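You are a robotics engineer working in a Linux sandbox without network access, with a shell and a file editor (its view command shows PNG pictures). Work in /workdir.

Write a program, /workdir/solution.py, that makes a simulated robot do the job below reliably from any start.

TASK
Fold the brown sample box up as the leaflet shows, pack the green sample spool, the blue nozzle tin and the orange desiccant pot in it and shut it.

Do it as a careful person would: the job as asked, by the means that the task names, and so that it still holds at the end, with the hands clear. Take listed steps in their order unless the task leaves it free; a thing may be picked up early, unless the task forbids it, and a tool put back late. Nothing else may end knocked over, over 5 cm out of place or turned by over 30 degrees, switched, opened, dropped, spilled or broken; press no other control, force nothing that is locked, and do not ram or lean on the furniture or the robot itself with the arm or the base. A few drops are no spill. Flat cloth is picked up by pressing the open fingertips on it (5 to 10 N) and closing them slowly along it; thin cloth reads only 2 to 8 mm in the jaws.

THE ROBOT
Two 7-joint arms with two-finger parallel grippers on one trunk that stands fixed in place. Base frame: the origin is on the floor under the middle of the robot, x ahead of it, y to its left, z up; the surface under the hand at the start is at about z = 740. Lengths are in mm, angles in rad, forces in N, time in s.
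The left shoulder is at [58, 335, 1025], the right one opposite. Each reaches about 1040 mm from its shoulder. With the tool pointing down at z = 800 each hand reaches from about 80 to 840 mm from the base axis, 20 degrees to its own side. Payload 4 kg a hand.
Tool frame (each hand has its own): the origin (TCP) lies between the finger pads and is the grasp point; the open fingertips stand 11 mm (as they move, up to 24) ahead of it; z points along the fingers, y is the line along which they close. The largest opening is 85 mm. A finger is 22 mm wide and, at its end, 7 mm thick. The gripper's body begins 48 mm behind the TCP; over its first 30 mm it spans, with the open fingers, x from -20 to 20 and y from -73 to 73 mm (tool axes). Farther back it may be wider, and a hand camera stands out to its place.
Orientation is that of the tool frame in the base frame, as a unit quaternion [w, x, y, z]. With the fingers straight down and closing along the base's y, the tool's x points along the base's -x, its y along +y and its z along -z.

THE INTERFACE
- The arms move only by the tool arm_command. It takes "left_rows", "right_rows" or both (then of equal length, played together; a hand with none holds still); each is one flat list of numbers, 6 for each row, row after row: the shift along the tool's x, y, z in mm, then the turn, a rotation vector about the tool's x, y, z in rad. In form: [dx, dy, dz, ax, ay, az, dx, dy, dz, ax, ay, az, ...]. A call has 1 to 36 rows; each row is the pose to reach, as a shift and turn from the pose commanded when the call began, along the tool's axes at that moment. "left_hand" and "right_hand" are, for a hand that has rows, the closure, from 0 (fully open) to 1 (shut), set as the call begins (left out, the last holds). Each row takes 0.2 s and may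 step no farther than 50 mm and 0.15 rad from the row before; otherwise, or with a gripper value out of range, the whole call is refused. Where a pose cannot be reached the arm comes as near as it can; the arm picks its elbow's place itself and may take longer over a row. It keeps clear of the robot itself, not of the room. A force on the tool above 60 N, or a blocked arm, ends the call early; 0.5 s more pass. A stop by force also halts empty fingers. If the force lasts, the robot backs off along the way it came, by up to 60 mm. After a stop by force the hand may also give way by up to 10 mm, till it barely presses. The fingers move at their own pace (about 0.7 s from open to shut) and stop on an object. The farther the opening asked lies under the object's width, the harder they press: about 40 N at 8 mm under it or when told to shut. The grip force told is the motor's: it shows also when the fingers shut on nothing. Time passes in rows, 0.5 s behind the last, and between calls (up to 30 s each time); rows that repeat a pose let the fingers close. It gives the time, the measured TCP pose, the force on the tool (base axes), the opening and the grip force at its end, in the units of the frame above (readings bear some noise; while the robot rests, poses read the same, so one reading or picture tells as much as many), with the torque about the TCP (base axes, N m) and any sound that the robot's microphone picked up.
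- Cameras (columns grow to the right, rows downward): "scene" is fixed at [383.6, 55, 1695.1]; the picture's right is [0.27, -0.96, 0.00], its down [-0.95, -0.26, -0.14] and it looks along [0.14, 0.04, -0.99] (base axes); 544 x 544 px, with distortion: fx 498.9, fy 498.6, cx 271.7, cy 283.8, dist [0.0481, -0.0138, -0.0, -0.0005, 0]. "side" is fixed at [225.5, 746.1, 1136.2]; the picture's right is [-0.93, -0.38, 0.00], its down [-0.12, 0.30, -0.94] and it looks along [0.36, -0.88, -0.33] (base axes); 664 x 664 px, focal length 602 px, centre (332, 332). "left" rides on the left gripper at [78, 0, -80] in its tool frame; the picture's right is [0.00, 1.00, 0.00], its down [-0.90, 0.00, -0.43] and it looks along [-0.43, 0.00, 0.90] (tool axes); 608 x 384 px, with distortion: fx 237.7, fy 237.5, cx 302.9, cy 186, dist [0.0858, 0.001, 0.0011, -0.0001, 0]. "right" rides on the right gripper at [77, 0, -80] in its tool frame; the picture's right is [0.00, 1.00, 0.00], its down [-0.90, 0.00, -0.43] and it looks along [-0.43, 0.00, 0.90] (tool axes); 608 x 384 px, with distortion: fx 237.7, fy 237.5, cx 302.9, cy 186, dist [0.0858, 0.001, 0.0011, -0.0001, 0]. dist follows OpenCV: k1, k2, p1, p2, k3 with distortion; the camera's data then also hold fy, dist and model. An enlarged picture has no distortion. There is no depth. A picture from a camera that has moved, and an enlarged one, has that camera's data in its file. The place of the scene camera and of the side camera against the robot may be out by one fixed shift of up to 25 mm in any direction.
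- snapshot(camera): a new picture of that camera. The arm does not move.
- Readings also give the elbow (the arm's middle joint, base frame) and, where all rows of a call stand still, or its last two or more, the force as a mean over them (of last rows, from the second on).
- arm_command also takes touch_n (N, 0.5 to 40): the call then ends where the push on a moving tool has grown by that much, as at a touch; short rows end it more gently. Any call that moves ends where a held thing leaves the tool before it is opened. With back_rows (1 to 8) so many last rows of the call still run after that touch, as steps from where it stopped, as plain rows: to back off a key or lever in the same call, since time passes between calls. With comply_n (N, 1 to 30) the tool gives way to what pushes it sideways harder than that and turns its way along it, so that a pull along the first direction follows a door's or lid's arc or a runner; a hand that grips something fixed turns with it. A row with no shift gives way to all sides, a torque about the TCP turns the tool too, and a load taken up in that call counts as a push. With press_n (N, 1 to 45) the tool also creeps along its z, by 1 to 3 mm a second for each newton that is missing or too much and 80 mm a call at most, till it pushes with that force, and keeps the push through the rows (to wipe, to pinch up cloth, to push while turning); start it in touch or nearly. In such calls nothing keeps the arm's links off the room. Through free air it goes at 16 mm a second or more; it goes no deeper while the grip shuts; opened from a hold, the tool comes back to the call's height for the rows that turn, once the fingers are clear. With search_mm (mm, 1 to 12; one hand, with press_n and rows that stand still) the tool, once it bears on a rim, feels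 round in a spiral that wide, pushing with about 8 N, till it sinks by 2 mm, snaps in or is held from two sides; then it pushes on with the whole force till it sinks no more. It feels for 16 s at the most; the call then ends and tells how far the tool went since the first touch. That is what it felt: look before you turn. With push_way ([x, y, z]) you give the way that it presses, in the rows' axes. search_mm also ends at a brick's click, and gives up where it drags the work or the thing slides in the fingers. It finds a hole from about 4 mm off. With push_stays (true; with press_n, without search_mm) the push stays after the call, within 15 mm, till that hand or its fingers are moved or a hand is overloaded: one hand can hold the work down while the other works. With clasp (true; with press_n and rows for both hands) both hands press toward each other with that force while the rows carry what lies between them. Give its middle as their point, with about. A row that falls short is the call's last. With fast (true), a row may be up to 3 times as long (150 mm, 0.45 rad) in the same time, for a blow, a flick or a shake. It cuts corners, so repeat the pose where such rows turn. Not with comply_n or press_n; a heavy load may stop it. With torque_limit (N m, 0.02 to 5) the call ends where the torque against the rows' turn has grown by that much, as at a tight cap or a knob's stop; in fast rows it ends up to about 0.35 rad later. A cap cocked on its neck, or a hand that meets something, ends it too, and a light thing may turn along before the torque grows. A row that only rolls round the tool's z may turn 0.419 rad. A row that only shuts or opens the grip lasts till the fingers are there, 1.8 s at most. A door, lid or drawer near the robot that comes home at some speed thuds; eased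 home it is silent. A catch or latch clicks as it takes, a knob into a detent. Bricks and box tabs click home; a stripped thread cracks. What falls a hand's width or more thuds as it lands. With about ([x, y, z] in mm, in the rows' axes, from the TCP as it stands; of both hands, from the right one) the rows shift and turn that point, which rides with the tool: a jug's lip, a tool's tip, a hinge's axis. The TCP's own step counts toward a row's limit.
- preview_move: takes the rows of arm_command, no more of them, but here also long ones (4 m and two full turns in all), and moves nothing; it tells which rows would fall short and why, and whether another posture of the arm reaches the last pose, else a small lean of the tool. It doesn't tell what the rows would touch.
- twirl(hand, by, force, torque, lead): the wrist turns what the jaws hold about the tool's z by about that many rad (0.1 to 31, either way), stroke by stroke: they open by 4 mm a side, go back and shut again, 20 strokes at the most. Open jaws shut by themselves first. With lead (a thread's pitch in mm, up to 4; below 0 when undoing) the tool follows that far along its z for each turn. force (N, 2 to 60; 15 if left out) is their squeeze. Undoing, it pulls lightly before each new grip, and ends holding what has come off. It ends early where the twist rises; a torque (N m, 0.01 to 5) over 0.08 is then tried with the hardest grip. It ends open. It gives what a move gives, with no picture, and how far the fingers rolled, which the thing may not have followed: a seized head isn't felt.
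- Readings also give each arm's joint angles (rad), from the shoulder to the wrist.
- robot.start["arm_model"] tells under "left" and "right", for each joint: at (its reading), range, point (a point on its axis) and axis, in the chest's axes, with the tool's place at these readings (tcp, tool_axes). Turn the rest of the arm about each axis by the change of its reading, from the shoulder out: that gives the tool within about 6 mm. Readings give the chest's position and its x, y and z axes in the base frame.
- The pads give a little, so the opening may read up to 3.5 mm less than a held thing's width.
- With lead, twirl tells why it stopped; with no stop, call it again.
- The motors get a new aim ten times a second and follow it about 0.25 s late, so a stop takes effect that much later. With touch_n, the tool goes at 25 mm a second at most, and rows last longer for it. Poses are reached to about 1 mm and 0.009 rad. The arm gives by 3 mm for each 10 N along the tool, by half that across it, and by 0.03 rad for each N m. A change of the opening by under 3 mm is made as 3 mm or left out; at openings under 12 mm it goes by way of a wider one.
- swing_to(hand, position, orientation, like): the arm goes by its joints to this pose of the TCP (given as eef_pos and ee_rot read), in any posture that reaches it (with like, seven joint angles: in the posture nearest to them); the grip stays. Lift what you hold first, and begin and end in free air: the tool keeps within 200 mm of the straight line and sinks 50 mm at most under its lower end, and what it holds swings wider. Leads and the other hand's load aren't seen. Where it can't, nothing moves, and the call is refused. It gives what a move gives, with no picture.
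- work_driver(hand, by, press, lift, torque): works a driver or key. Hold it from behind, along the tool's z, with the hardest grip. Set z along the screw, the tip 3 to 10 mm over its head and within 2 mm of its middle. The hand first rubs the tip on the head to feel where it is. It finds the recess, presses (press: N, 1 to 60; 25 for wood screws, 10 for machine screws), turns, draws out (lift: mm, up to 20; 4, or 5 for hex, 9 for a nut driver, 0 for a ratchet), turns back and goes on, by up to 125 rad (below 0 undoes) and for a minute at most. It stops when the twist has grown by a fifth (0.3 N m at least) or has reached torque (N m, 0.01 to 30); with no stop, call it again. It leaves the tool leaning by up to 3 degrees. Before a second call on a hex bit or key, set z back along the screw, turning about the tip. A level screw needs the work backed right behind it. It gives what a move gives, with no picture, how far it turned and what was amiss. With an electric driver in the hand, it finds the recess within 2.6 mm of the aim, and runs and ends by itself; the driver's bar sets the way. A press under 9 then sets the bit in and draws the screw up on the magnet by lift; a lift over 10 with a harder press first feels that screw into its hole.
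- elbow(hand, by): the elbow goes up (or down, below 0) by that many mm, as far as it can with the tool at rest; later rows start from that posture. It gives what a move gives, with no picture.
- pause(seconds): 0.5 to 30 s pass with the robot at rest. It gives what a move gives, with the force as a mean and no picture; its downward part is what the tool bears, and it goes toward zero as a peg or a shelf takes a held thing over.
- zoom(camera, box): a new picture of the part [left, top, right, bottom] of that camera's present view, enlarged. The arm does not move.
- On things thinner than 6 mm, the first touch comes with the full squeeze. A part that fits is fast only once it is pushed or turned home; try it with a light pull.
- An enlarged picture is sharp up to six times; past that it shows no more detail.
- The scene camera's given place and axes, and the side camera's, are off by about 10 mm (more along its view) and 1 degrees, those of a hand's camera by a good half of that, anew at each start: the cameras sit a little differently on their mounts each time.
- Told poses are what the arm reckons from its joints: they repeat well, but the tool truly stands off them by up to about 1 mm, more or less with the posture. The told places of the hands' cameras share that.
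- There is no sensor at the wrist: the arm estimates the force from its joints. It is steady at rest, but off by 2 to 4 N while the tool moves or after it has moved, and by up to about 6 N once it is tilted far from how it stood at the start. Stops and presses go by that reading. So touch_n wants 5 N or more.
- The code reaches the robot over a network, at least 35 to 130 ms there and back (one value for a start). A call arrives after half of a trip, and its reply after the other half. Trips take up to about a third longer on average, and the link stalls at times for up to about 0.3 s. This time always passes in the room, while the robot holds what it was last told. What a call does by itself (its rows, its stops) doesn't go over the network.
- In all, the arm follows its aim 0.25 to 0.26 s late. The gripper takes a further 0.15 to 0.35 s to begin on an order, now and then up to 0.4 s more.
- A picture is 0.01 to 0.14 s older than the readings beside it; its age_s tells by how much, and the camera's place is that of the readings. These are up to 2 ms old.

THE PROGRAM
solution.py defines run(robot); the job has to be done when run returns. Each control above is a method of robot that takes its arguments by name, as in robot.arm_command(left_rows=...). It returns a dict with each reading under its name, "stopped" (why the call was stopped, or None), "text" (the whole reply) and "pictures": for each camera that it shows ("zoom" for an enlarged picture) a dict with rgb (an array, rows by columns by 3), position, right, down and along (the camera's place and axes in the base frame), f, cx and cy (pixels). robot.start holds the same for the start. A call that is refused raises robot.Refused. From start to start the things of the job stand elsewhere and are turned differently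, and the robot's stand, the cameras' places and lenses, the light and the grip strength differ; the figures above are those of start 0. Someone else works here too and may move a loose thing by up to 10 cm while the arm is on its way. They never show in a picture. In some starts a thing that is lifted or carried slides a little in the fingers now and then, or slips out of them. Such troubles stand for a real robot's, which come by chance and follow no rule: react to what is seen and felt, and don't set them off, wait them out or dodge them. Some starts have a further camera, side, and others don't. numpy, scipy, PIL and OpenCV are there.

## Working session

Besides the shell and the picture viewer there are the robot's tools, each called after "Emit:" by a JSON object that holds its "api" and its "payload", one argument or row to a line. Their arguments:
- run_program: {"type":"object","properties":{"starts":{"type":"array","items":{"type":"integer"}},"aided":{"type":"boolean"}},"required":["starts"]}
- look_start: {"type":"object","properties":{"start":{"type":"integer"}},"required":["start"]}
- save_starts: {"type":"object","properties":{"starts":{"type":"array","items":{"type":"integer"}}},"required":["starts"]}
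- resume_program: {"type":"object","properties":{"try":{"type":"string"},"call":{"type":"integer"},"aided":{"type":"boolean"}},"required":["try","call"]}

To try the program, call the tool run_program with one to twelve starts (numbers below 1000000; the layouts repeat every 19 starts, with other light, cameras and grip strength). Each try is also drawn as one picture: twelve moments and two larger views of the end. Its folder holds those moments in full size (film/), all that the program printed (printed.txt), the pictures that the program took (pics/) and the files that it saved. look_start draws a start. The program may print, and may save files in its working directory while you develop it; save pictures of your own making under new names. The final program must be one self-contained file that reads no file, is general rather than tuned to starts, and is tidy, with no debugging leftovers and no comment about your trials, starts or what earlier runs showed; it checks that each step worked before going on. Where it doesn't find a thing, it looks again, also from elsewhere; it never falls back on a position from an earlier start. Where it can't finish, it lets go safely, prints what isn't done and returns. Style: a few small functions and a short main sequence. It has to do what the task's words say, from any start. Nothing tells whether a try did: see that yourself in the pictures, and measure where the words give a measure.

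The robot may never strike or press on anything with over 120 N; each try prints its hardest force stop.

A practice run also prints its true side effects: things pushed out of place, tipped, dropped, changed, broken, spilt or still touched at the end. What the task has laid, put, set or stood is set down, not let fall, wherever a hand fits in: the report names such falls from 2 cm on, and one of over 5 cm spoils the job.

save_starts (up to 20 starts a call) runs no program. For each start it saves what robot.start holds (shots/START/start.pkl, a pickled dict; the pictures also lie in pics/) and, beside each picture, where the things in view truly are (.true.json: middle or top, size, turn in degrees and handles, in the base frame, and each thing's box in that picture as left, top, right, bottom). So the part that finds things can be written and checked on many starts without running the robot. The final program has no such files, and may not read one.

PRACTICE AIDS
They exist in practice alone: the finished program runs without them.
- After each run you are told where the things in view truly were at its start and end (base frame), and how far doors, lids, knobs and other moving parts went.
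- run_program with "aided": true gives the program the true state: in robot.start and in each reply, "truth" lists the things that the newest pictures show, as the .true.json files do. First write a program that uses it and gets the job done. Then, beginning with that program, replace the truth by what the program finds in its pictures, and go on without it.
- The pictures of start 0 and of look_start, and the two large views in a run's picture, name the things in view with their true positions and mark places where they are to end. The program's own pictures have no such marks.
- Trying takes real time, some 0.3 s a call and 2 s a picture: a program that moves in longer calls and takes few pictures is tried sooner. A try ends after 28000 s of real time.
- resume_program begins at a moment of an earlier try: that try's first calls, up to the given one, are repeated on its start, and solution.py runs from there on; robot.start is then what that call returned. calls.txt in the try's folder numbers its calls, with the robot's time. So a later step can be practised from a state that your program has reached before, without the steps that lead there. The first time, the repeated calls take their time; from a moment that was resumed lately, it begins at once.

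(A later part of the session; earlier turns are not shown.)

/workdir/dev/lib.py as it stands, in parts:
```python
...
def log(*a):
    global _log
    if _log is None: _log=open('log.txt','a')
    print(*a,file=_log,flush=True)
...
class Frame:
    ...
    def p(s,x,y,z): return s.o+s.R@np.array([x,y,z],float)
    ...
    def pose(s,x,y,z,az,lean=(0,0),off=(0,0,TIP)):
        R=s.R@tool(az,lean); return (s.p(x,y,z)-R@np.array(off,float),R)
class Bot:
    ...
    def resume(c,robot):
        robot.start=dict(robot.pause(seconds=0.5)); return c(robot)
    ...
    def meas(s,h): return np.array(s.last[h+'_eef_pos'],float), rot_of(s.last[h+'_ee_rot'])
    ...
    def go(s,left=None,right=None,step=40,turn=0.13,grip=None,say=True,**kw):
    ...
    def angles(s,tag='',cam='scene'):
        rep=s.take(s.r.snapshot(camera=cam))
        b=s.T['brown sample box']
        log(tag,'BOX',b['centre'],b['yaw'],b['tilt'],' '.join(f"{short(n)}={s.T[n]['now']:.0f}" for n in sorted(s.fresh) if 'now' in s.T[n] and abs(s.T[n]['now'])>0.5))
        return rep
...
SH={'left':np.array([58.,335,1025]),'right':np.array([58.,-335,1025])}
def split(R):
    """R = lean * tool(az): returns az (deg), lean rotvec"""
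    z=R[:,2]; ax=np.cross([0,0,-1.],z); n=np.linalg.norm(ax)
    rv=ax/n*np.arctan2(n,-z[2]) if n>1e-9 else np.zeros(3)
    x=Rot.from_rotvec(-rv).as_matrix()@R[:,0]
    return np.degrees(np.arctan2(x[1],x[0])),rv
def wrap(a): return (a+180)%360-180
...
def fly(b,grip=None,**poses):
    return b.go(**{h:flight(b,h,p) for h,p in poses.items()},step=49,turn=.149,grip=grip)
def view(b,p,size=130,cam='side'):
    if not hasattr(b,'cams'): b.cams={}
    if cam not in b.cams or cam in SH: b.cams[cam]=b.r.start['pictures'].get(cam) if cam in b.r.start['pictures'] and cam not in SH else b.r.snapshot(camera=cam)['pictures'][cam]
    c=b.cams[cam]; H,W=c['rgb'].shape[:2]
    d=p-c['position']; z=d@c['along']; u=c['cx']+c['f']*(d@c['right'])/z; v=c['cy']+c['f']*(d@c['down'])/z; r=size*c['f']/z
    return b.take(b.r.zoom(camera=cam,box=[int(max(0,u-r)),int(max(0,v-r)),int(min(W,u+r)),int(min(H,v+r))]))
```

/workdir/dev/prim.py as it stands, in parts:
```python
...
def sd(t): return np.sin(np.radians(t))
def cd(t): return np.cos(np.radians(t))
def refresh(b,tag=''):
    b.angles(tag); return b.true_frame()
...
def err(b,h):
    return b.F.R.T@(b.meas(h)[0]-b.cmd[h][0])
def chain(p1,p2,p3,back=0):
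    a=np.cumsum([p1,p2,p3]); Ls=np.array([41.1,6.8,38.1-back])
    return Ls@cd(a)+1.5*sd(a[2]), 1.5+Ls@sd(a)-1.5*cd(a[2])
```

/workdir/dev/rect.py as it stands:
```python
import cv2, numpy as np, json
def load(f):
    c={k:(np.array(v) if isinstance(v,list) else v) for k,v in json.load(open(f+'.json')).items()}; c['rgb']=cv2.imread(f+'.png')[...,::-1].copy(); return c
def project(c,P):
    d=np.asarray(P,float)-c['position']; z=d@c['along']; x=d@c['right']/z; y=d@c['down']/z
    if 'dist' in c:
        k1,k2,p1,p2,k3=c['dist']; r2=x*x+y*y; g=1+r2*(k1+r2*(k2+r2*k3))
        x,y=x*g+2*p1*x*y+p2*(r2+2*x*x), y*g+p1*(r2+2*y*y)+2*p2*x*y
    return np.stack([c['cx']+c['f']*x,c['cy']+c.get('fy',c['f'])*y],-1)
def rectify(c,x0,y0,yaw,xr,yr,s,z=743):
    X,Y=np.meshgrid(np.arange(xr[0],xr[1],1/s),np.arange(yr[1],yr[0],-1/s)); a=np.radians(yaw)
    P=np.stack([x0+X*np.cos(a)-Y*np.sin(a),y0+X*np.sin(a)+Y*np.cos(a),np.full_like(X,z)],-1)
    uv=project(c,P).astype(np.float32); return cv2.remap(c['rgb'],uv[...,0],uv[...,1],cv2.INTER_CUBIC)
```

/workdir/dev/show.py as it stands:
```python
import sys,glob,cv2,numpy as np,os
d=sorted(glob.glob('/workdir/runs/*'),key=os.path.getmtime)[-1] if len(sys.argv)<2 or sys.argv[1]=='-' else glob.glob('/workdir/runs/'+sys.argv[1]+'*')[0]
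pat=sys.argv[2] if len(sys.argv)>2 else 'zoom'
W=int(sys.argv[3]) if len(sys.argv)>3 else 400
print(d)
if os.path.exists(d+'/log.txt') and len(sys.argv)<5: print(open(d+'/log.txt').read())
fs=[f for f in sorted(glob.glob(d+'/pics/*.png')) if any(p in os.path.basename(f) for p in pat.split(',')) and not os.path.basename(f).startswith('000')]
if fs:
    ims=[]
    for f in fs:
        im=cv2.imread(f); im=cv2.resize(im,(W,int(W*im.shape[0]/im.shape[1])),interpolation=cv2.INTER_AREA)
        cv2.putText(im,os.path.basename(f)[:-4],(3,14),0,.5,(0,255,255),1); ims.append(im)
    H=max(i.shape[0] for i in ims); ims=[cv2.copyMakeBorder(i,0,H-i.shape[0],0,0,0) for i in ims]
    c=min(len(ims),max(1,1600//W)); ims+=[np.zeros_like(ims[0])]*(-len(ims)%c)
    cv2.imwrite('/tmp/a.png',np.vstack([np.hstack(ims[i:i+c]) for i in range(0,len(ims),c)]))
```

```bash
cd /workdir; python dev/show.py - zoom 530
```

```text
/workdir/runs/019_start10
  t8 l tip [  0.1 299.6 120. ] err [ 0.1 -0.4  0. ] F [ 2.4 -0.1 -0.3] w 0.0
  t8 r tip [ -0.  -40.5 119.8] err [-0.1 -0.5 -0.2] F [0.3 0.6 1.4] w 0.0
  t9 l tip [  0.1 299.7 120. ] err [ 0.1 -0.3  0. ] F [ 2.5 -0.1 -0.3] w 0.0
raz -90 laz 180 90/0:90 90/50:85 135/0:85 135/50:80 180/0:115 180/50:180 45/0:90 45/50:110 0/0:200 0/50:200
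  t13 l tip [ -0.6 299.7 119.5] err [-0.7 -0.3 -0.5] F [0.5 0.  0.9] w 0.0
raz -90 laz -90 90/0:90 90/50:110 135/0:85 135/50:110 180/0:115 180/50:180 45/0:90 45/50:110 0/0:200 0/50:200
  t17 l tip [  0.1 299.6 119.6] err [ 0.1 -0.4 -0.4] F [ 0.2 -0.6  0.7] w 0.0
raz -90 laz 0 90/0:90 90/50:95 135/0:90 135/50:110 180/0:105 180/50:180 45/0:90 45/50:80 0/0:200 0/50:200
  t21 l tip [  0.2 299.8 120.1] err [ 0.2 -0.2  0.1] F [0.4 0.4 1.5] w 0.0
raz -90 laz 60 90/0:90 90/50:95 135/0:95 135/50:80 180/0:110 180/50:180 45/0:90 45/50:80 0/0:200 0/50:200
left hand would fall short: row 2, 3, 4, 5, 10, 11, 12, 13, 14, 15, 16, 17, 18, 19, 20, 21, 22, 23, 24, 25, 26, 27, 28, 29, 30, 31, 32, 33 (row 2: joint 4 at its end (1 is at the shoulder); short by 36.0 mm and 0.0 rad; no clear posture reaches the last pose from here; it does with the tool turned by [-0.07, 0.244, 0.0] rad about the base axes)
  t29 l tip [  0.2 299.5 119.7] err [ 0.1 -0.4 -0.3] F [ 0.4 -0.1  2.5] w 0.0
  t29 r tip [  0.1 -40.2 120.1] err [ 0.1 -0.2  0.1] F [-0.1 -0.1 -0.7] w 0.0
  t30 l tip [  0.3 299.6 120.1] err [ 0.2 -0.3  0.1] F [ 0.4 -0.1  2.5] w 0.0
raz 0 laz 180 90/0:90 90/50:85 135/0:85 135/50:80 180/0:100 180/50:115 45/0:85 45/50:110 0/0:200 0/50:200
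  t34 l tip [  0.1 299.9 120.4] err [ 0.1 -0.1  0.4] F [ 1.3 -0.5  0.1] w 0.0
raz 0 laz -90 90/0:90 90/50:110 135/0:85 135/50:110 180/0:100 180/50:115 45/0:85 45/50:110 0/0:200 0/50:200
  t38 l tip [  0.4 300.1 120. ] err [0.5 0.1 0. ] F [0.1 0.8 1.8] w 0.0
raz 0 laz 0 90/0:90 90/50:90 135/0:90 135/50:110 180/0:95 180/50:115 45/0:85 45/50:75 0/0:200 0/50:200
  t42 l tip [  0.2 300.3 120.1] err [0.2 0.3 0.1] F [ 1.7 -1.3  1.7] w 0.0
raz 0 laz 60 90/0:95 90/50:90 135/0:90 135/50:80 180/0:95 180/50:115 45/0:85 45/50:75 0/0:200 0/50:200
left hand would fall short: row 2, 3, 4, 5, 10, 11, 12, 13, 14, 15, 16, 17, 18, 19, 20, 21, 22, 23, 24, 25, 26, 27, 28, 29, 30, 31, 32, 33 (row 2: joint 4 at its end (1 is at the shoulder); short by 36.0 mm and 0.0 rad; no clear posture reaches the last pose from here; it does with the tool turned by [-0.07, 0.244, 0.0] rad about the base axes)
  t50 l tip [  0.4 119.8 120.2] err [ 0.4 -0.1  0.2] F [1.4 0.4 0.3] w 0.0
  t50 r tip [   0.  -120.1  120.4] err [ 0.  -0.1  0.4] F [ 1.1  1.1 -0.2] w 0.0
```

View /tmp/a.png

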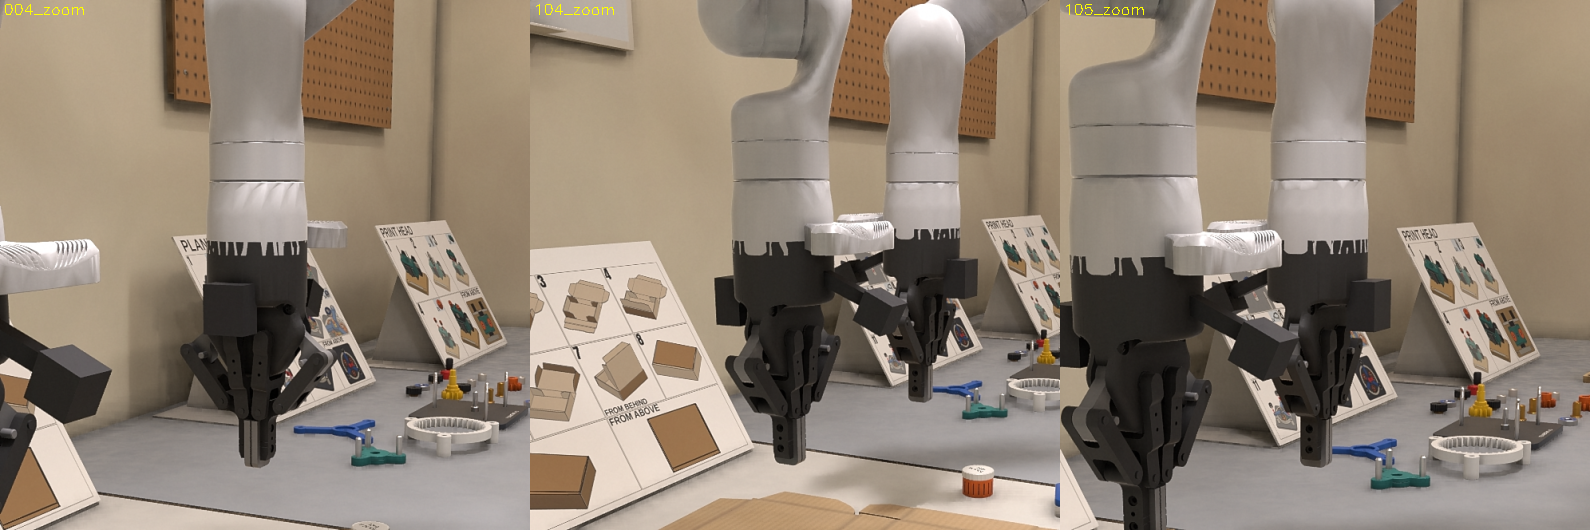

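```bash
cd /workdir
cat > solution.py <<'E'
import sys; sys.path.insert(0,'/workdir/dev')
from prim import *
def run(robot):
    b=Bot.resume(robot); F=refresh(b)
    X=-10; az=-90
    def at(u,z): return F.pose(X,-69-u-11,z,az)
    def hold(bias,z=-17): return F.pose(20,50-3-bias,z,90,lean=(0,5))
    fly(b,left=at(93,90),right=hold(-3,90),grip={'left':1,'right':1})
    b.go(left=[at(93,10),at(93,-1),at(93,-1)],right=[hold(-3,12),hold(-3,0),hold(0)])
    b.go(left=[at(78,-1)]*2,right=[hold(5)]*2); e=err(b,'left')[1]; u0=78-e; log('edge',u0); b.angles('sq')
    sh=u0-86
    def first(t,d): u,z=chain(0,t/2,t/2); return at(u+sh-d*cd(t),z-d*sd(t)-1-min(1.,t/10))
    b.go(left=[first(t,7) for t in (0,0,10,20,30)]); b.angles('30')
    b.go(left=[first(t,d) for t,d in ((40,7),(50,6),(60,6))],right=[hold(4),hold(3),hold(3)]); b.angles('60')
    b.go(left=[first(t,d) for t,d in ((70,6),(80,6),(90,6))],right=[hold(2),hold(1),hold(0)]); b.angles('90')
    view(b,F.p(0,-110,30),90)
    robot.pause(seconds=3)
    b.go(left=[at(60,46),at(75,40),at(92,25),at(92,0)]); b.angles('out')
    view(b,F.p(0,-110,30),90)
    hh=14
    def roll(p1,p2):
        if p1+2*p2<90: u,z=chain(p1,p2,p2); return at(u-3,max(0,z-hh))
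        return at(*chain(p1,p2,p2,hh))
    for seg in ([(0,10),(0,15),(8,17),(16,19),(24,21)],[(32,24),(40,28),(50,32)],[(60,35),(70,38),(80,41),(90,45)],[(90,52),(90,60)]):
        b.go(left=[roll(*s) for s in seg]); b.angles(str(seg[-1])); view(b,F.p(0,-70,40),90)
    robot.pause(seconds=6); b.angles('held')
    b.go(left=[roll(*s) for s in [(90,45),(75,40),(60,35),(50,30)]]+[at(30,100)]); b.angles('out')
    view(b,F.p(0,-70,40),90)
E
```

```text
(no output)
```

Emit:
{"api": "resume_program", "payload": {
  "try": "012_start10",
  "call": 57,
  "aided": true
}}

```text
start 10: the program ran to its end; ended at 151 s after 35 calls; force stops 0; side effects: kit box is still touched; picture: runs/020_start10/film.png
truly, at the start (base frame, mm): brown sample box middle [417.0, 4.0, 741.0], turned -88.0 degrees; green sample spool middle [490.0, 235.0, 752.0], turned 70.0 degrees; brown sample box inside top [419.0, 4.0, 743.0], turned -88.0 degrees; blue nozzle tin middle [339.0, -200.0, 750.0], turned 106.0 degrees; orange desiccant pot middle [449.0, -205.0, 754.0], turned -25.0 degrees; brown sample box left back ear middle [502.0, 119.0, 741.0], turned to 0.0 degrees (shut 90.0, open 0.0); brown sample box left lid wing middle [590.0, 112.0, 741.0], turned to 0.0 degrees (shut 90.0, open 0.0); brown sample box left side middle [413.0, 116.0, 741.0], turned to 0.0 degrees (shut 90.0, open 0.0); brown sample box right back ear middle [510.0, -105.0, 741.0], turned to 0.0 degrees (shut 90.0, open 0.0); brown sample box back wall middle [507.0, 7.0, 741.0], turned to -0.0 degrees (shut 90.0, open 0.0); brown sample box lid middle [591.0, 10.0, 741.0], turned to -0.0 degrees (shut 90.0, open 0.0); brown sample box right side middle [421.0, -108.0,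 741.0], turned to 0.0 degrees (shut 90.0, open 0.0); brown sample box right lid wing middle [597.0, -92.0, 741.0], turned to 0.0 degrees (shut 90.0, open 0.0); brown sample box lid flap middle [671.0, 13.0, 741.0], turned to 0.0 degrees (shut 90.0, open 0.0); brown sample box right front ear middle [329.0, -111.0, 741.0], turned to -0.0 degrees (shut 90.0, open 0.0); brown sample box left front ear middle [322.0, 113.0, 741.0], turned to -0.0 degrees (shut 90.0, open 0.0)
truly, at the end (base frame, mm): brown sample box middle [422.0, 7.0, 741.0], turned -88.0 degrees; green sample spool middle [490.0, 235.0, 752.0], turned 70.0 degrees; brown sample box inside top [424.0, 7.0, 743.0], turned -88.0 degrees; blue nozzle tin middle [339.0, -200.0, 750.0], turned 106.0 degrees; orange desiccant pot middle [449.0, -205.0, 754.0], turned -25.0 degrees; brown sample box back wall middle [512.0, 11.0, 741.0], turned to 0.4 degrees (shut 90.0, open 0.0); brown sample box right back ear middle [492.0, -63.0, 766.0], turned to 84.9 degrees (shut 90.0, open 0.0); brown sample box right side middle [426.0, -89.0, 762.0], turned to 77.4 degrees (shut 90.0, open 0.0); brown sample box left back ear middle [487.0, 83.0, 766.0], turned to 84.9 degrees (shut 90.0, open 0.0); brown sample box wall top middle [308.0, 3.0, 742.0], turned to -0.0 degrees (shut 90.0, open 0.0); brown sample box right front ear middle [356.0, -66.0, 767.0], turned to 84.0 degrees (shut 90.0, open 0.0); brown sample box left front ear middle [351.0, 76.0, 767.0], turned to 84.0 degrees (shut 90.0, open 0.0); brown sample box front wall middle [332.0, 4.0, 742.0], turned to 0.2 degrees (shut 90.0, open 0.0); brown sample box inner wall middle [285.0, 2.0, 742.0], turned to -0.0 degrees (shut 90.0, open 0.0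); brown sample box left side middle [418.0, 103.0, 762.0], turned to 77.4 degrees (shut 90.0, open 0.0); brown sample box lid middle [596.0, 14.0, 742.0], turned to -0.3 degrees (shut 90.0, open 0.0)
truly, parts that move: brown sample box left back ear turns from 90 (shut) to 0 (open) degrees: 0 at the start, 0 to 84.9 on the way, 84.9 at the end; brown sample box left lid wing turns from 90 (shut) to 0 (open) degrees: 0 at the start, 0 to 0 on the way, 0 at the end; brown sample box left side turns from 90 (shut) to 0 (open) degrees: 0 at the start, 0 to 77.4 on the way, 77.4 at the end; brown sample box right back ear turns from 90 (shut) to 0 (open) degrees: 0 at the start, 0 to 84.9 on the way, 84.9 at the end; brown sample box back wall turns from 90 (shut) to 0 (open) degrees: -0 at the start, -0 to 0.4 on the way, 0.4 at the end; brown sample box lid turns from 90 (shut) to 0 (open) degrees: -0 at the start, -0.3 to -0 on the way, -0.3 at the end; brown sample box right side turns from 90 (shut) to 0 (open) degrees: 0 at the start, 0 to 77.4 on the way, 77.4 at the end; brown sample box right lid wing turns from 90 (shut) to 0 (open) degrees: 0 at the start, 0 to 0 on the way, 0 at the end
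```

```bash
cd /workdir; python dev/show.py - zoom 400
```

```text
/workdir/runs/020_start10
 BOX [419.0, 4.0, 741.0] -88.0 0 LBE=85 LFE=84 LS=77 RBE=85 RFE=84 RS=77
   !! ['right hand out of reach, approached as far as the arm can: row 11 (row 11: the arm would meet the other arm; short by 3.0 mm and 0.07 rad)']
  t121 l tip [-47.4   4.5  89.7] err [0. 0. 0.] F [-3.2  1.3  0.4] w 0.0
  t121 r tip [27.1 43.6 89.3] err [0. 0. 0.] F [ 2.6 -1.1 -0.1] w 0.0
   !! ['right hand out of reach, approached as far as the arm can: row 1 (row 1: the arm would meet the other arm; short by 7.0 mm and 0.017 rad)']
  t122 l tip [-50.   -2.6  81.2] err [0. 0. 0.] F [-3.1  2.6 -9.8] w 0.0
  t122 r tip [21.5 45.3 64.4] err [0. 0. 0.] F [ 2.2 -1.5 13.7] w 0.0
   !! ['right hand out of reach, approached as far as the arm can: row 1 (row 1: the arm would meet the other arm; short by 21.0 mm and 0.035 rad)']
  t123 l tip [-48.4 -10.1  76.4] err [0. 0. 0.] F [ -2.6   3.2 -12.2] w 0.0
  t123 r tip [21.8 45.2 58.8] err [0. 0. 0.] F [ 1.7 -1.4 14.2] w 0.0
edge 78.0
sq BOX [419.0, 4.0, 741.0] -88.0 0 LBE=85 LFE=84 LS=77 RBE=85 RFE=84 RS=77
   !! ["left hand out of reach, approached as far as the arm can: row 22 (row 22: the arm would meet the robot's body; short by 5.0 mm and 0.087 rad)"]
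  t128 l tip [  -5.4 -145.2    6.5] err [0. 0. 0.] F [0.3 0.6 1.1] w 0.0
30 BOX [419.0, 4.0, 741.0] -88.0 0 LBE=85 LFE=84 LS=77 RBE=85 RFE=84 RS=77
   !! ["left hand out of reach, approached as far as the arm can: row 1 (row 1: the arm would meet the robot's body; short by 14.0 mm and 0.087 rad)"]
  t129 l tip [  -5.  -145.1    7.9] err [0. 0. 0.] F [0.1 0.7 0.9] w 0.0
  t129 r tip [22.2 43.8 14.8] err [0. 0. 0.] F [ 0.9  0.8 -0.1] w 0.0
60 BOX [419.0, 4.0, 741.0] -88.0 0 LBE=85 LFE=84 LS=77 RBE=85 RFE=84 RS=77
   !! ["left hand out of reach, approached as far as the arm can: row 1 (row 1: the arm would meet the robot's body; short by 29.0 mm and 0.087 rad)"]
  t130 l tip [  -5.5 -145.5    8.2] err [0. 0. 0.] F [0.9 0.8 1. ] w 0.0
  t130 r tip [20.9 45.1  3. ] err [0. 0. 0.] F [ 9.  -7.7 39.5] w 0.0
90 BOX [420.0, 5.0, 741.0] -88.0 0 LBE=85 LFE=84 LS=77 RBE=85 RFE=84 RS=77
   !! ["left hand out of reach, approached as far as the arm can: row 1 (row 1: the arm would meet the robot's body; short by 38.0 mm and 0.087 rad)"]
  t135 l tip [  -5.4 -145.5    8.3] err [0. 0. 0.] F [1.  0.9 1. ] w 0.0
out BOX [421.0, 6.0, 741.0] -88.0 0 LBE=85 LFE=84 LS=77 RBE=85 RFE=84 RS=77
   !! ["left hand out of reach, approached as far as the arm can: row 1 (row 1: the arm would meet the robot's body; short by 18.0 mm and 0.087 rad)"]
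  t136 l tip [  -5.4 -145.5    8.3] err [0. 0. 0.] F [1.  0.9 1.1] w 0.0
(24, 21) BOX [421.0, 6.0, 741.0] -88.0 0 LBE=85 LFE=84 LS=77 RBE=85 RFE=84 RS=77
   !! ["left hand out of reach, approached as far as the arm can: row 1 (row 1: the arm would meet the robot's body; short by 25.0 mm and 0.035 rad)"]
  t137 l tip [  -5.4 -145.5    8.3] err [0. 0. 0.] F [1.  0.9 1. ] w 0.0
(50, 32) BOX [421.0, 7.0, 741.0] -88.0 0 LBE=85 LFE=84 LS=77 RBE=85 RFE=84 RS=77
   !! ["left hand out of reach, approached as far as the arm can: row 1 (row 1: the arm would meet the robot's body; short by 26.0 mm and 0.017 rad)"]
  t138 l tip [  -6.  -145.1    8.4] err [0. 0. 0.] F [0.8 0.6 1.1] w 0.0
(90, 45) BOX [421.0, 7.0, 741.0] -88.0 0 LBE=85 LFE=84 LS=77 RBE=85 RFE=84 RS=77
  t140 l tip [ -9.9 -51.4  35.7] err [0.2 1.2 0.5] F [0.2 0.6 0.3] w 0.0
(90, 60) BOX [422.0, 7.0, 741.0] -88.0 0 LBE=85 LFE=84 LS=77 RBE=85 RFE=84 RS=77
held BOX [422.0, 7.0, 741.0] -88.0 0 LBE=85 LFE=84 LS=77 RBE=85 RFE=84 RS=77
  t150 l tip [  -9.4 -108.7   99.7] err [ 0.7  1.4 -0.3] F [-0.9  1.3  1.6] w 0.0
out BOX [422.0, 7.0, 741.0] -88.0 0 LBE=85 LFE=84 LS=77 RBE=85 RFE=84 RS=77
```

View /tmp/a.png

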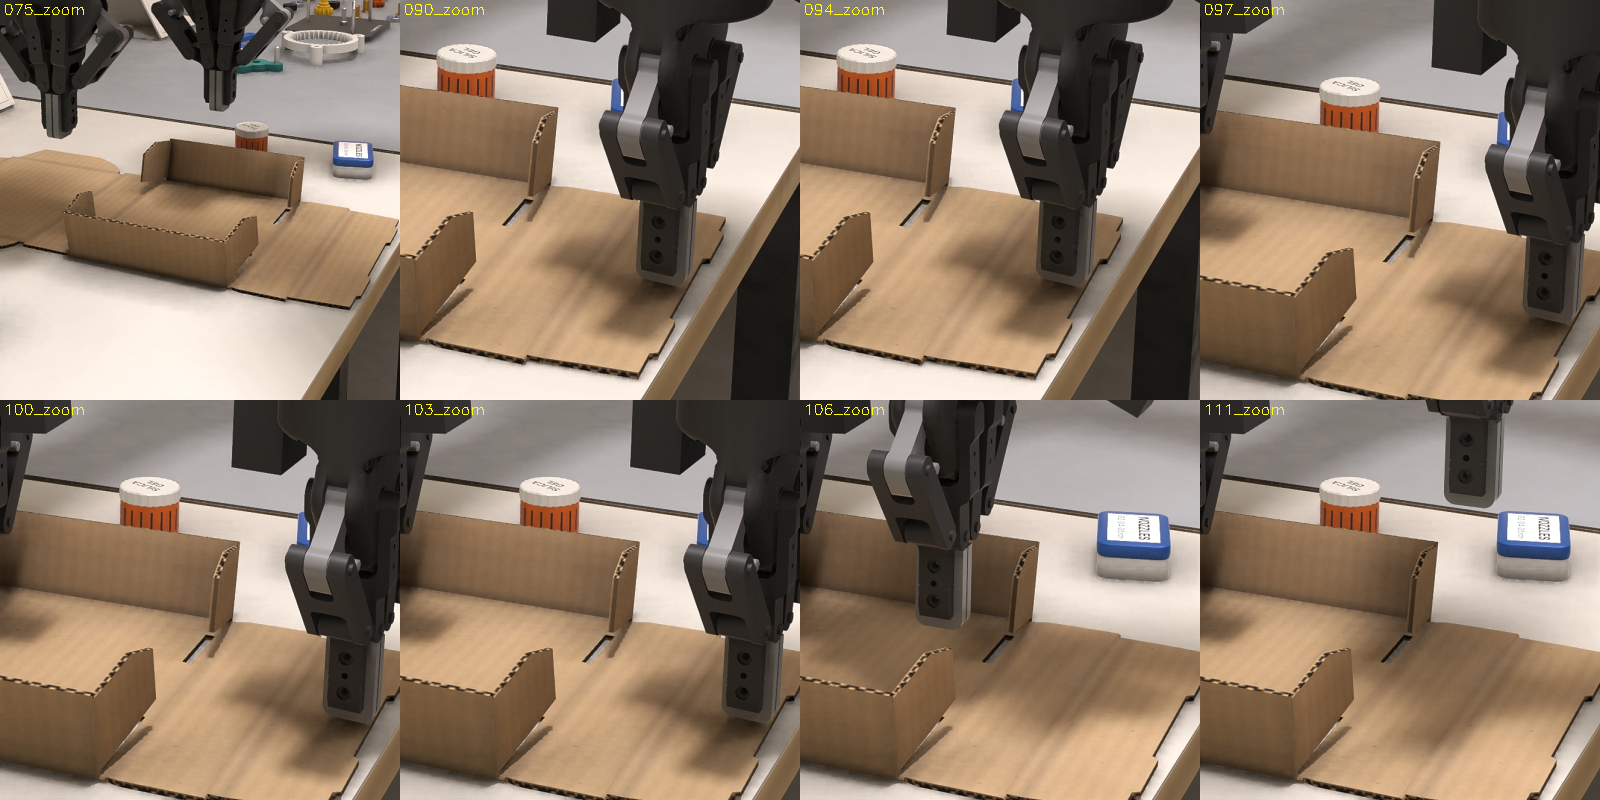

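```bash
cd /workdir; python - <<'E'
import pickle,numpy as np
np.set_printoptions(precision=3,suppress=True)
s=pickle.load(open('shots/10/start.pkl','rb'))
print([k for k in s])
m=s['arm_model']
print(m.keys())
for h in ('left','right'):
    print(h, m[h].keys() if isinstance(m[h],dict) else type(m[h]))
    print(m[h])
for i in range(19):
    s=pickle.load(open(f'shots/{i}/start.pkl','rb'))
    print(i,s['chest position'],s['left_eef_pos'],s['right_eef_pos'],s['left_joint angles'][6],s['right_joint angles'][6])
E
cat > solution.py <<'E'
import sys; sys.path.insert(0,'/workdir/dev')
from prim import *
import re
def run(robot):
    b=Bot(robot); F=b.F=Frame(0,0,0); D=[]
    def rows(h,poses):
        P,R=b.cmd[h]; return [float(v) for Q,S in poses for v in (*(R.T@(Q-P)),*Rot.from_matrix(R.T@S).as_rotvec())]
    fly(b,right=F.pose(350,-450,150,180),grip={'right':1})
    for az in (180,270,0,60):
        fly(b,left=F.pose(420,330,150,az),grip={'left':1})
        out=[]
        for y in (300,200,100,0,-100):
          for z in (0,100):
            ps=[F.pose(450,y,z,az)]+[F.pose(x,y,z,az) for x in np.arange(400,60,-10)]
            t=robot.preview_move(left_rows=rows('left',ps))['text']
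            m=re.search(r'row (\d+).*?\(row \d+: ([^;]*)',t)
            out.append(f"{y}/{z}:{400-10*(int(m.group(1))-2) if m else None}({m.group(2)[-10:] if m else ''})")
        log('az',az,' '.join(out))
    for x,y,z,az,lean in [(420,330,150,0,(0,0)),(420,100,50,0,(0,0)),(420,-100,50,0,(0,0)),(280,0,50,0,(0,0)),(600,0,50,0,(0,0)),(680,100,50,0,(0,0)),(750,100,50,0,(-20,0)),(600,300,50,0,(0,0)),(300,300,50,0,(0,0)),(420,330,150,0,(0,0)),(420,100,50,-90,(0,0)),(420,100,50,-170,(0,0)),(420,100,50,90,(0,0)),(420,100,50,0,(15,0)),(420,100,50,0,(0,-15)),(420,100,50,0,(0,15)),(420,330,150,0,(0,0))]:
        fly(b,left=F.pose(x,y,z,az,lean))
        log((x,y,z,az,lean),b.last['left_joint angles'],b.last['left_elbow']); D.append((b.meas('left'),b.last['left_joint angles'],b.last['left_elbow']))
    pickle.dump(D,open('D.pkl','wb'))
E
```

```text
['stopped', 'text', 'clock', 'left_eef_pos', 'left_ee_rot', 'left_contact_force', 'left_torque', 'left_gripper_width', 'left_gripper_force', 'left_joint angles', 'left_elbow', 'right_eef_pos', 'right_ee_rot', 'right_contact_force', 'right_torque', 'right_gripper_width', 'right_gripper_force', 'right_joint angles', 'right_elbow', 'chest position', 'chest axes', 'pictures', 'arm_model']
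dict_keys(['left', 'right'])
left dict_keys(['at', 'range', 'point', 'axis', 'slides', 'tcp', 'tool_axes'])
{'at': [0.12322, 0.57631, -0.48398, 1.35001, 0.26756, 1.27985, 2.52427], 'range': [[-3.05433, 3.05433], [-2.19911, 2.19911], [-3.05433, 3.05433], [0.03491, 2.53073], [-3.05433, 3.05433], [-2.04204, 2.04204], [-3.05433, 3.05433]], 'point': [[60.0, 330.0, -128.4], [60.7, 335.3, 0.0], [175.2, 327.6, 176.4], [285.8, 308.2, 354.4], [445.5, 187.4, 296.2], [528.2, 128.6, 265.9], [528.1, 128.4, 98.4]], 'axis': [[0.0, 0.0, -1.0], [0.1228, 0.9924, 0.0], [0.5407, -0.0669, 0.8385], [0.4959, 0.8305, -0.2535], [0.7814, -0.5542, -0.2869], [0.5784, 0.8157, -0.0002], [-0.0002, -0.0001, -1.0]], 'slides': [False, False, False, False, False, False, False], 'tcp': [528.0, 128.4, -43.6], 'tool_axes': [[-1.0, -0.0005, 0.0002], [-0.0005, 1.0, -0.0001], [-0.0002, -0.0001, -1.0]]}
right dict_keys(['at', 'range', 'point', 'axis', 'slides', 'tcp', 'tool_axes'])
{'at': [-0.35797, 0.58521, -0.9896, 1.5495, 0.50283, 1.28107, 2.44049], 'range': [[-3.05433, 3.05433], [-2.19911, 2.19911], [-3.05433, 3.05433], [0.03491, 2.53073], [-3.05433, 3.05433], [-2.04204, 2.04204], [-3.05433, 3.05433]], 'point': [[60.0, -330.0, -128.4], [58.1, -335.0, 0.0], [164.7, -381.7, 175.4], [270.6, -417.6, 353.7], [420.3, -283.9, 297.2], [497.8, -218.3, 266.9], [497.8, -218.2, 99.5]], 'axis': [[0.0, 0.0, 1.0], [0.3504, 0.9366, 0.0], [-0.5174, 0.1936, -0.8336], [-0.4602, 0.7583, 0.4617], [-0.7324, -0.6182, 0.2854], [-0.6451, 0.7641, -0.0002], [-0.0003, -0.0001, 1.0]], 'slides': [False, False, False, False, False, False, False], 'tcp': [497.8, -218.1, -42.6], 'tool_axes': [[-1.0, 0.0, -0.0003], [0.0, 1.0, 0.0001], [0.0003, 0.0001, -1.0]]}
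0 [-0.1, 0.0, 1024.9] [546.8, 305.7, 988.5] [519.8, -157.4, 1026.8] 2.766 2.505
1 [0.1, 0.0, 1024.9] [509.0, 191.4, 1037.2] [484.5, -246.5, 1008.2] 2.595 2.58
2 [0.1, 0.1, 1024.8] [528.0, 259.3, 972.5] [425.3, -174.8, 1079.3] 2.665 2.527
3 [0.0, -0.1, 1024.9] [511.7, 184.0, 1015.4] [476.5, -262.2, 1057.9] 2.344 2.433
4 [0.1, -0.0, 1024.9] [508.0, 193.4, 975.1] [466.5, -279.0, 1077.8] 2.58 2.489
5 [0.1, -0.1, 1024.9] [529.1, 124.4, 986.0] [536.6, -318.9, 997.7] 2.501 2.615
6 [0.0, -0.0, 1024.8] [510.2, 187.9, 1045.8] [506.4, -197.0, 997.4] 2.599 2.475
7 [-0.1, 0.1, 1024.8] [526.5, 133.7, 1015.6] [472.0, -269.6, 1007.3] 2.463 2.32
8 [0.2, -0.2, 1024.8] [527.6, 128.3, 1020.2] [495.9, -358.6, 1023.1] 2.477 -2.601
9 [0.0, -0.1, 1024.8] [504.7, 321.7, 1029.9] [521.6, -151.9, 989.9] 2.7 2.515
10 [0.1, 0.1, 1024.8] [528.0, 128.5, 981.1] [497.9, -218.0, 982.3] 2.524 2.44
11 [-0.0, 0.1, 1024.8] [525.9, 137.6, 1030.7] [415.7, -196.3, 1078.9] 2.491 2.492
12 [0.1, 0.1, 1024.7] [483.3, 247.9, 1046.8] [525.1, -138.9, 995.2] 2.737 2.494
13 [-0.0, -0.1, 1024.8] [482.6, 250.9, 1074.6] [432.4, -156.2, 1066.7] 2.681 2.485
14 [-0.1, 0.0, 1024.9] [491.5, 231.6, 1051.0] [495.6, -223.6, 1046.0] 2.8 2.463
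15 [0.1, -0.2, 1024.6] [485.8, 243.6, 1019.1] [427.2, -169.3, 1063.0] 2.361 2.506
16 [-0.1, 0.0, 1024.8] [529.0, 127.3, 989.1] [490.9, -233.7, 1042.4] 2.498 2.459
17 [-0.1, -0.1, 1024.9] [476.0, 329.4, 1027.9] [437.2, -142.9, 1052.6] -2.777 2.454
18 [-0.1, -0.0, 1024.7] [458.7, 291.5, 1072.4] [513.7, -178.2, 1004.2] 2.608 2.47
```

Emit:
{"api": "run_program", "payload": {
  "starts": [10]
}}

```text
start 10: the program ran to its end; ended at 70 s after 65 calls; force stops 0; side effects: none; picture: runs/021_start10/film.png
truly, at the start (base frame, mm): brown sample box middle [417.0, 4.0, 741.0], turned -88.0 degrees; green sample spool middle [490.0, 235.0, 752.0], turned 70.0 degrees; brown sample box inside top [419.0, 4.0, 743.0], turned -88.0 degrees; blue nozzle tin middle [339.0, -200.0, 750.0], turned 106.0 degrees; orange desiccant pot middle [449.0, -205.0, 754.0], turned -25.0 degrees; brown sample box left back ear middle [502.0, 119.0, 741.0], turned to 0.0 degrees (shut 90.0, open 0.0); brown sample box left lid wing middle [590.0, 112.0, 741.0], turned to 0.0 degrees (shut 90.0, open 0.0); brown sample box left side middle [413.0, 116.0, 741.0], turned to 0.0 degrees (shut 90.0, open 0.0); brown sample box right back ear middle [510.0, -105.0, 741.0], turned to 0.0 degrees (shut 90.0, open 0.0); brown sample box back wall middle [507.0, 7.0, 741.0], turned to -0.0 degrees (shut 90.0, open 0.0); brown sample box lid middle [591.0, 10.0, 741.0], turned to -0.0 degrees (shut 90.0, open 0.0); brown sample box right side middle [421.0, -108.0, 741.0], turned to 0.0 degrees (shut 90.0, open 0.0); brown sample box right lid wing middle [597.0, -92.0, 741.0], turned to 0.0 degrees (shut 90.0, open 0.0); brown sample box lid flap middle [671.0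, 13.0, 741.0], turned to 0.0 degrees (shut 90.0, open 0.0); brown sample box right front ear middle [329.0, -111.0, 741.0], turned to -0.0 degrees (shut 90.0, open 0.0); brown sample box left front ear middle [322.0, 113.0, 741.0], turned to -0.0 degrees (shut 90.0, open 0.0)
truly, at the end (base frame, mm): brown sample box middle [417.0, 4.0, 741.0], turned -88.0 degrees; green sample spool middle [490.0, 235.0, 752.0], turned 70.0 degrees; brown sample box inside top [419.0, 4.0, 743.0], turned -88.0 degrees; blue nozzle tin middle [339.0, -200.0, 750.0], turned 106.0 degrees; orange desiccant pot middle [449.0, -205.0, 754.0], turned -25.0 degrees; yellow cloth middle [512.0, 529.0, 758.0], its own corners [[441.0, 600.0, 743.0], [511.0, 522.0, 743.0], [637.0, 484.0, 743.0], [444.0, 516.0, 743.0]], 25% lying open; brown sample box left side middle [413.0, 116.0, 741.0], turned to 0.0 degrees (shut 90.0, open 0.0); brown sample box left back ear middle [502.0, 119.0, 741.0], turned to 0.0 degrees (shut 90.0, open 0.0); brown sample box left front ear middle [322.0, 113.0, 741.0], turned to -0.0 degrees (shut 90.0, open 0.0); planet carrier middle [569.0, -546.0, 758.0], turned -81.0 degrees; ring gear middle [529.0, -672.0, 754.0], turned -108.0 degrees; brown sample box left lid wing middle [590.0, 112.0, 741.0], turned to 0.0 degrees (shut 90.0, open 0.0); brown sample box back wall middle [507.0, 7.0, 741.0], turned to -0.0 degrees (shut 90.0, open 0.0); brown sample box right front ear middle [329.0, -111.0, 741.0], turned to -0.0 degrees (shut 90.0, open 0.0); brown sample box front wall middle [327.0, 1.0, 741.0], turned to -0.0 degrees (shut 90.0, open 0.0); brown sample box right side middle [421.0, -108.0, 741.0], turned to 0.0 degrees (shut 90.0, open 0.0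)
truly, parts that move: brown sample box left back ear turns from 90 (shut) to 0 (open) degrees: 0 at the start, 0 to 0 on the way, 0 at the end; brown sample box left lid wing turns from 90 (shut) to 0 (open) degrees: 0 at the start, 0 to 0 on the way, 0 at the end; brown sample box left side turns from 90 (shut) to 0 (open) degrees: 0 at the start, 0 to 0 on the way, 0 at the end; brown sample box right back ear turns from 90 (shut) to 0 (open) degrees: 0 at the start, 0 to 0 on the way, 0 at the end; brown sample box back wall turns from 90 (shut) to 0 (open) degrees: -0 at the start, -0 to -0 on the way, -0 at the end; brown sample box lid turns from 90 (shut) to 0 (open) degrees: -0 at the start, -0 to -0 on the way, -0 at the end; brown sample box right side turns from 90 (shut) to 0 (open) degrees: 0 at the start, 0 to 0 on the way, 0 at the end; brown sample box right lid wing turns from 90 (shut) to 0 (open) degrees: 0 at the start, 0 to 0 on the way, 0 at the end
```

```bash
cd /workdir; grep -v ' tip ' runs/021*/log.txt
```

```text
az 180 300/0:290( shoulder)) 300/100:230( shoulder)) 200/0:250( shoulder)) 200/100:180( shoulder)) 100/0:170(bot's body) 100/100:None() 0/0:170(bot's body) 0/100:None() -100/0:170(bot's body) -100/100:None()
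az 270 300/0:290( shoulder)) 300/100:240( shoulder)) 200/0:250( shoulder)) 200/100:180( shoulder)) 100/0:160(bot's body) 100/100:None() 0/0:160(bot's body) 0/100:None() -100/0:160(bot's body) -100/100:None()
az 0 300/0:290( shoulder)) 300/100:240( shoulder)) 200/0:250( shoulder)) 200/100:170( shoulder)) 100/0:170(bot's body) 100/100:None() 0/0:170(bot's body) 0/100:None() -100/0:170(bot's body) -100/100:None()
az 60 300/0:290( shoulder)) 300/100:240( shoulder)) 200/0:250( shoulder)) 200/100:170( shoulder)) 100/0:170(bot's body) 100/100:None() 0/0:170(bot's body) 0/100:None() -100/0:170(bot's body) -100/100:None()
(420, 330, 150, 0, (0, 0)) [0.141, 0.291, 0.178, 1.99, -0.063, 0.867, 0.072] [181.0, 318.0, 1427.9]
(420, 100, 50, 0, (0, 0)) [0.635, 0.595, 0.098, 1.892, -0.087, 0.661, -0.485] [254.1, 194.1, 1372.9]
(420, -100, 50, 0, (0, 0)) [0.949, 0.826, 0.141, 1.386, -0.124, 0.946, -0.782] [245.0, 80.9, 1309.1]
(280, 0, 50, 0, (0, 0)) [1.075, 0.553, 0.131, 1.993, -0.12, 0.606, -0.864] [170.0, 137.0, 1382.0]
(600, 0, 50, 0, (0, 0)) [0.599, 0.979, 0.119, 1.037, -0.106, 1.133, -0.489] [352.0, 136.8, 1258.9]
(680, 100, 50, 0, (0, 0)) [0.393, 1.056, 0.11, 0.867, -0.101, 1.225, -0.305] [401.2, 194.9, 1231.0]
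(750, 100, 50, 0, (-20, 0)) [0.461, 0.976, 0.183, 1.124, -0.04, 0.728, -0.361] [374.9, 180.0, 1259.9]
(600, 300, 50, 0, (0, 0)) [0.105, 0.785, 0.089, 1.468, -0.086, 0.894, 0.014] [357.0, 304.1, 1321.9]
(300, 300, 50, 0, (0, 0)) [0.168, 0.339, 0.065, 2.477, -0.079, 0.323, -0.031] [198.9, 312.1, 1421.9]
(420, 330, 150, 0, (0, 0)) [0.079, 0.29, 0.106, 1.988, -0.045, 0.866, 0.054] [180.9, 326.0, 1427.9]
(420, 100, 50, -90, (0, 0)) [0.353, 0.625, -0.304, 1.881, 0.281, 0.677, 0.749] [290.8, 251.1, 1367.1]
(420, 100, 50, -170, (0, 0)) [0.129, 0.709, -0.661, 1.876, 0.618, 0.768, 1.829] [330.1, 302.0, 1347.1]
(420, 100, 50, 90, (0, 0)) [0.963, 0.648, 0.585, 1.909, -0.518, 0.74, -1.649] [211.8, 123.1, 1358.0]
(420, 100, 50, 0, (15, 0)) [0.529, 0.737, 0.093, 1.632, -0.208, 1.025, -0.326] [307.0, 192.0, 1335.9]
(420, 100, 50, 0, (0, -15)) [0.895, 0.707, 0.281, 1.723, 0.023, 0.899, -0.686] [236.1, 120.1, 1344.0]
(420, 100, 50, 0, (0, 15)) [0.276, 0.571, -0.148, 2.028, -0.349, 0.473, -0.087] [279.0, 274.0, 1379.0]
(420, 330, 150, 0, (0, 0)) [0.065, 0.29, 0.086, 1.986, -0.037, 0.867, 0.04] [180.8, 328.0, 1427.9]
```

```bash
cd /workdir
python - <<'E'
import pickle,numpy as np
np.set_printoptions(precision=1,suppress=True)
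import sys; sys.path.insert(0,'dev')
from lib import *
D=pickle.load(open('runs/021_start10/D.pkl','rb'))
for (P,R),q,el in D:
    w=P-R[:,2]*309.5-SH['left']; d=np.linalg.norm(w); u=w/d
    a=(420.8**2-314.3**2+d*d)/(2*d); r=np.sqrt(420.8**2-a*a)
    side=np.cross([0,0,1],u); side/=np.linalg.norm(side); up=np.cross(u,side)
    e=np.array(el)-SH['left']-a*u
    az,_=split(R); rel=wrap(az-np.degrees(np.arctan2(u[1],u[0])))
    print(f"d {d:.0f} r {r:.0f} |e| {np.linalg.norm(e):.0f} rel {rel:.0f} swivel {np.degrees(np.arctan2(e@side,e@up)):.0f} j7 {np.degrees(q[6]):.0f}")
E
```

```text
d 413 r 294 |e| 295 rel 1 swivel -3 j7 4
d 443 r 285 |e| 286 rel 33 swivel -2 j7 -28
d 576 r 225 |e| 227 rel 50 swivel -5 j7 -45
d 416 r 293 |e| 294 rel 57 swivel -3 j7 -50
d 646 r 173 |e| 177 rel 32 swivel -4 j7 -28
d 673 r 146 |e| 150 rel 21 swivel -4 j7 -17
d 629 r 187 |e| 190 rel 22 swivel -7 j7 -21
d 553 r 238 |e| 239 rel 4 swivel -3 j7 1
d 263 r 314 |e| 314 rel 8 swivel -1 j7 -2
d 413 r 294 |e| 294 rel 0 swivel -2 j7 3
d 443 r 285 |e| 286 rel -57 swivel 11 j7 43
d 442 r 285 |e| 286 rel -137 swivel 25 j7 105
d 443 r 285 |e| 286 rel 123 swivel -19 j7 -94
d 514 r 257 |e| 258 rel 28 swivel -3 j7 -19
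d 493 r 266 |e| 268 rel 42 swivel -9 j7 -39
d 401 r 297 |e| 297 rel 23 swivel 6 j7 -5
d 413 r 294 |e| 294 rel 1 swivel -1 j7 2
```

```bash
cd /workdir; python - <<'E'
import sys; sys.path.insert(0,'dev')
from rect import *
ims=[]
for i in range(19):
    c=load(f'shots/{i}/pics/000_scene')
    im=rectify(c,0,0,-90,(-450,450),(150,1050),0.355,740)[...,::-1].copy()
    for x in (400,600,800): cv2.line(im,(0,int((1050-x)*.355)),(8,int((1050-x)*.355)),(0,0,255),2)
    for y in (335,-335): cv2.circle(im,(int((450-y)*.355),int((1050-58)*.355)),int(705*.355),(255,0,0),1)
    cv2.putText(im,str(i),(3,16),0,.6,(0,255,255),2); ims.append(im)
ims.append(ims[0]*0)
cv2.imwrite('/tmp/a.png',np.vstack([np.hstack(ims[i:i+5]) for i in range(0,20,5)]))
E
```

```text
(no output)
```

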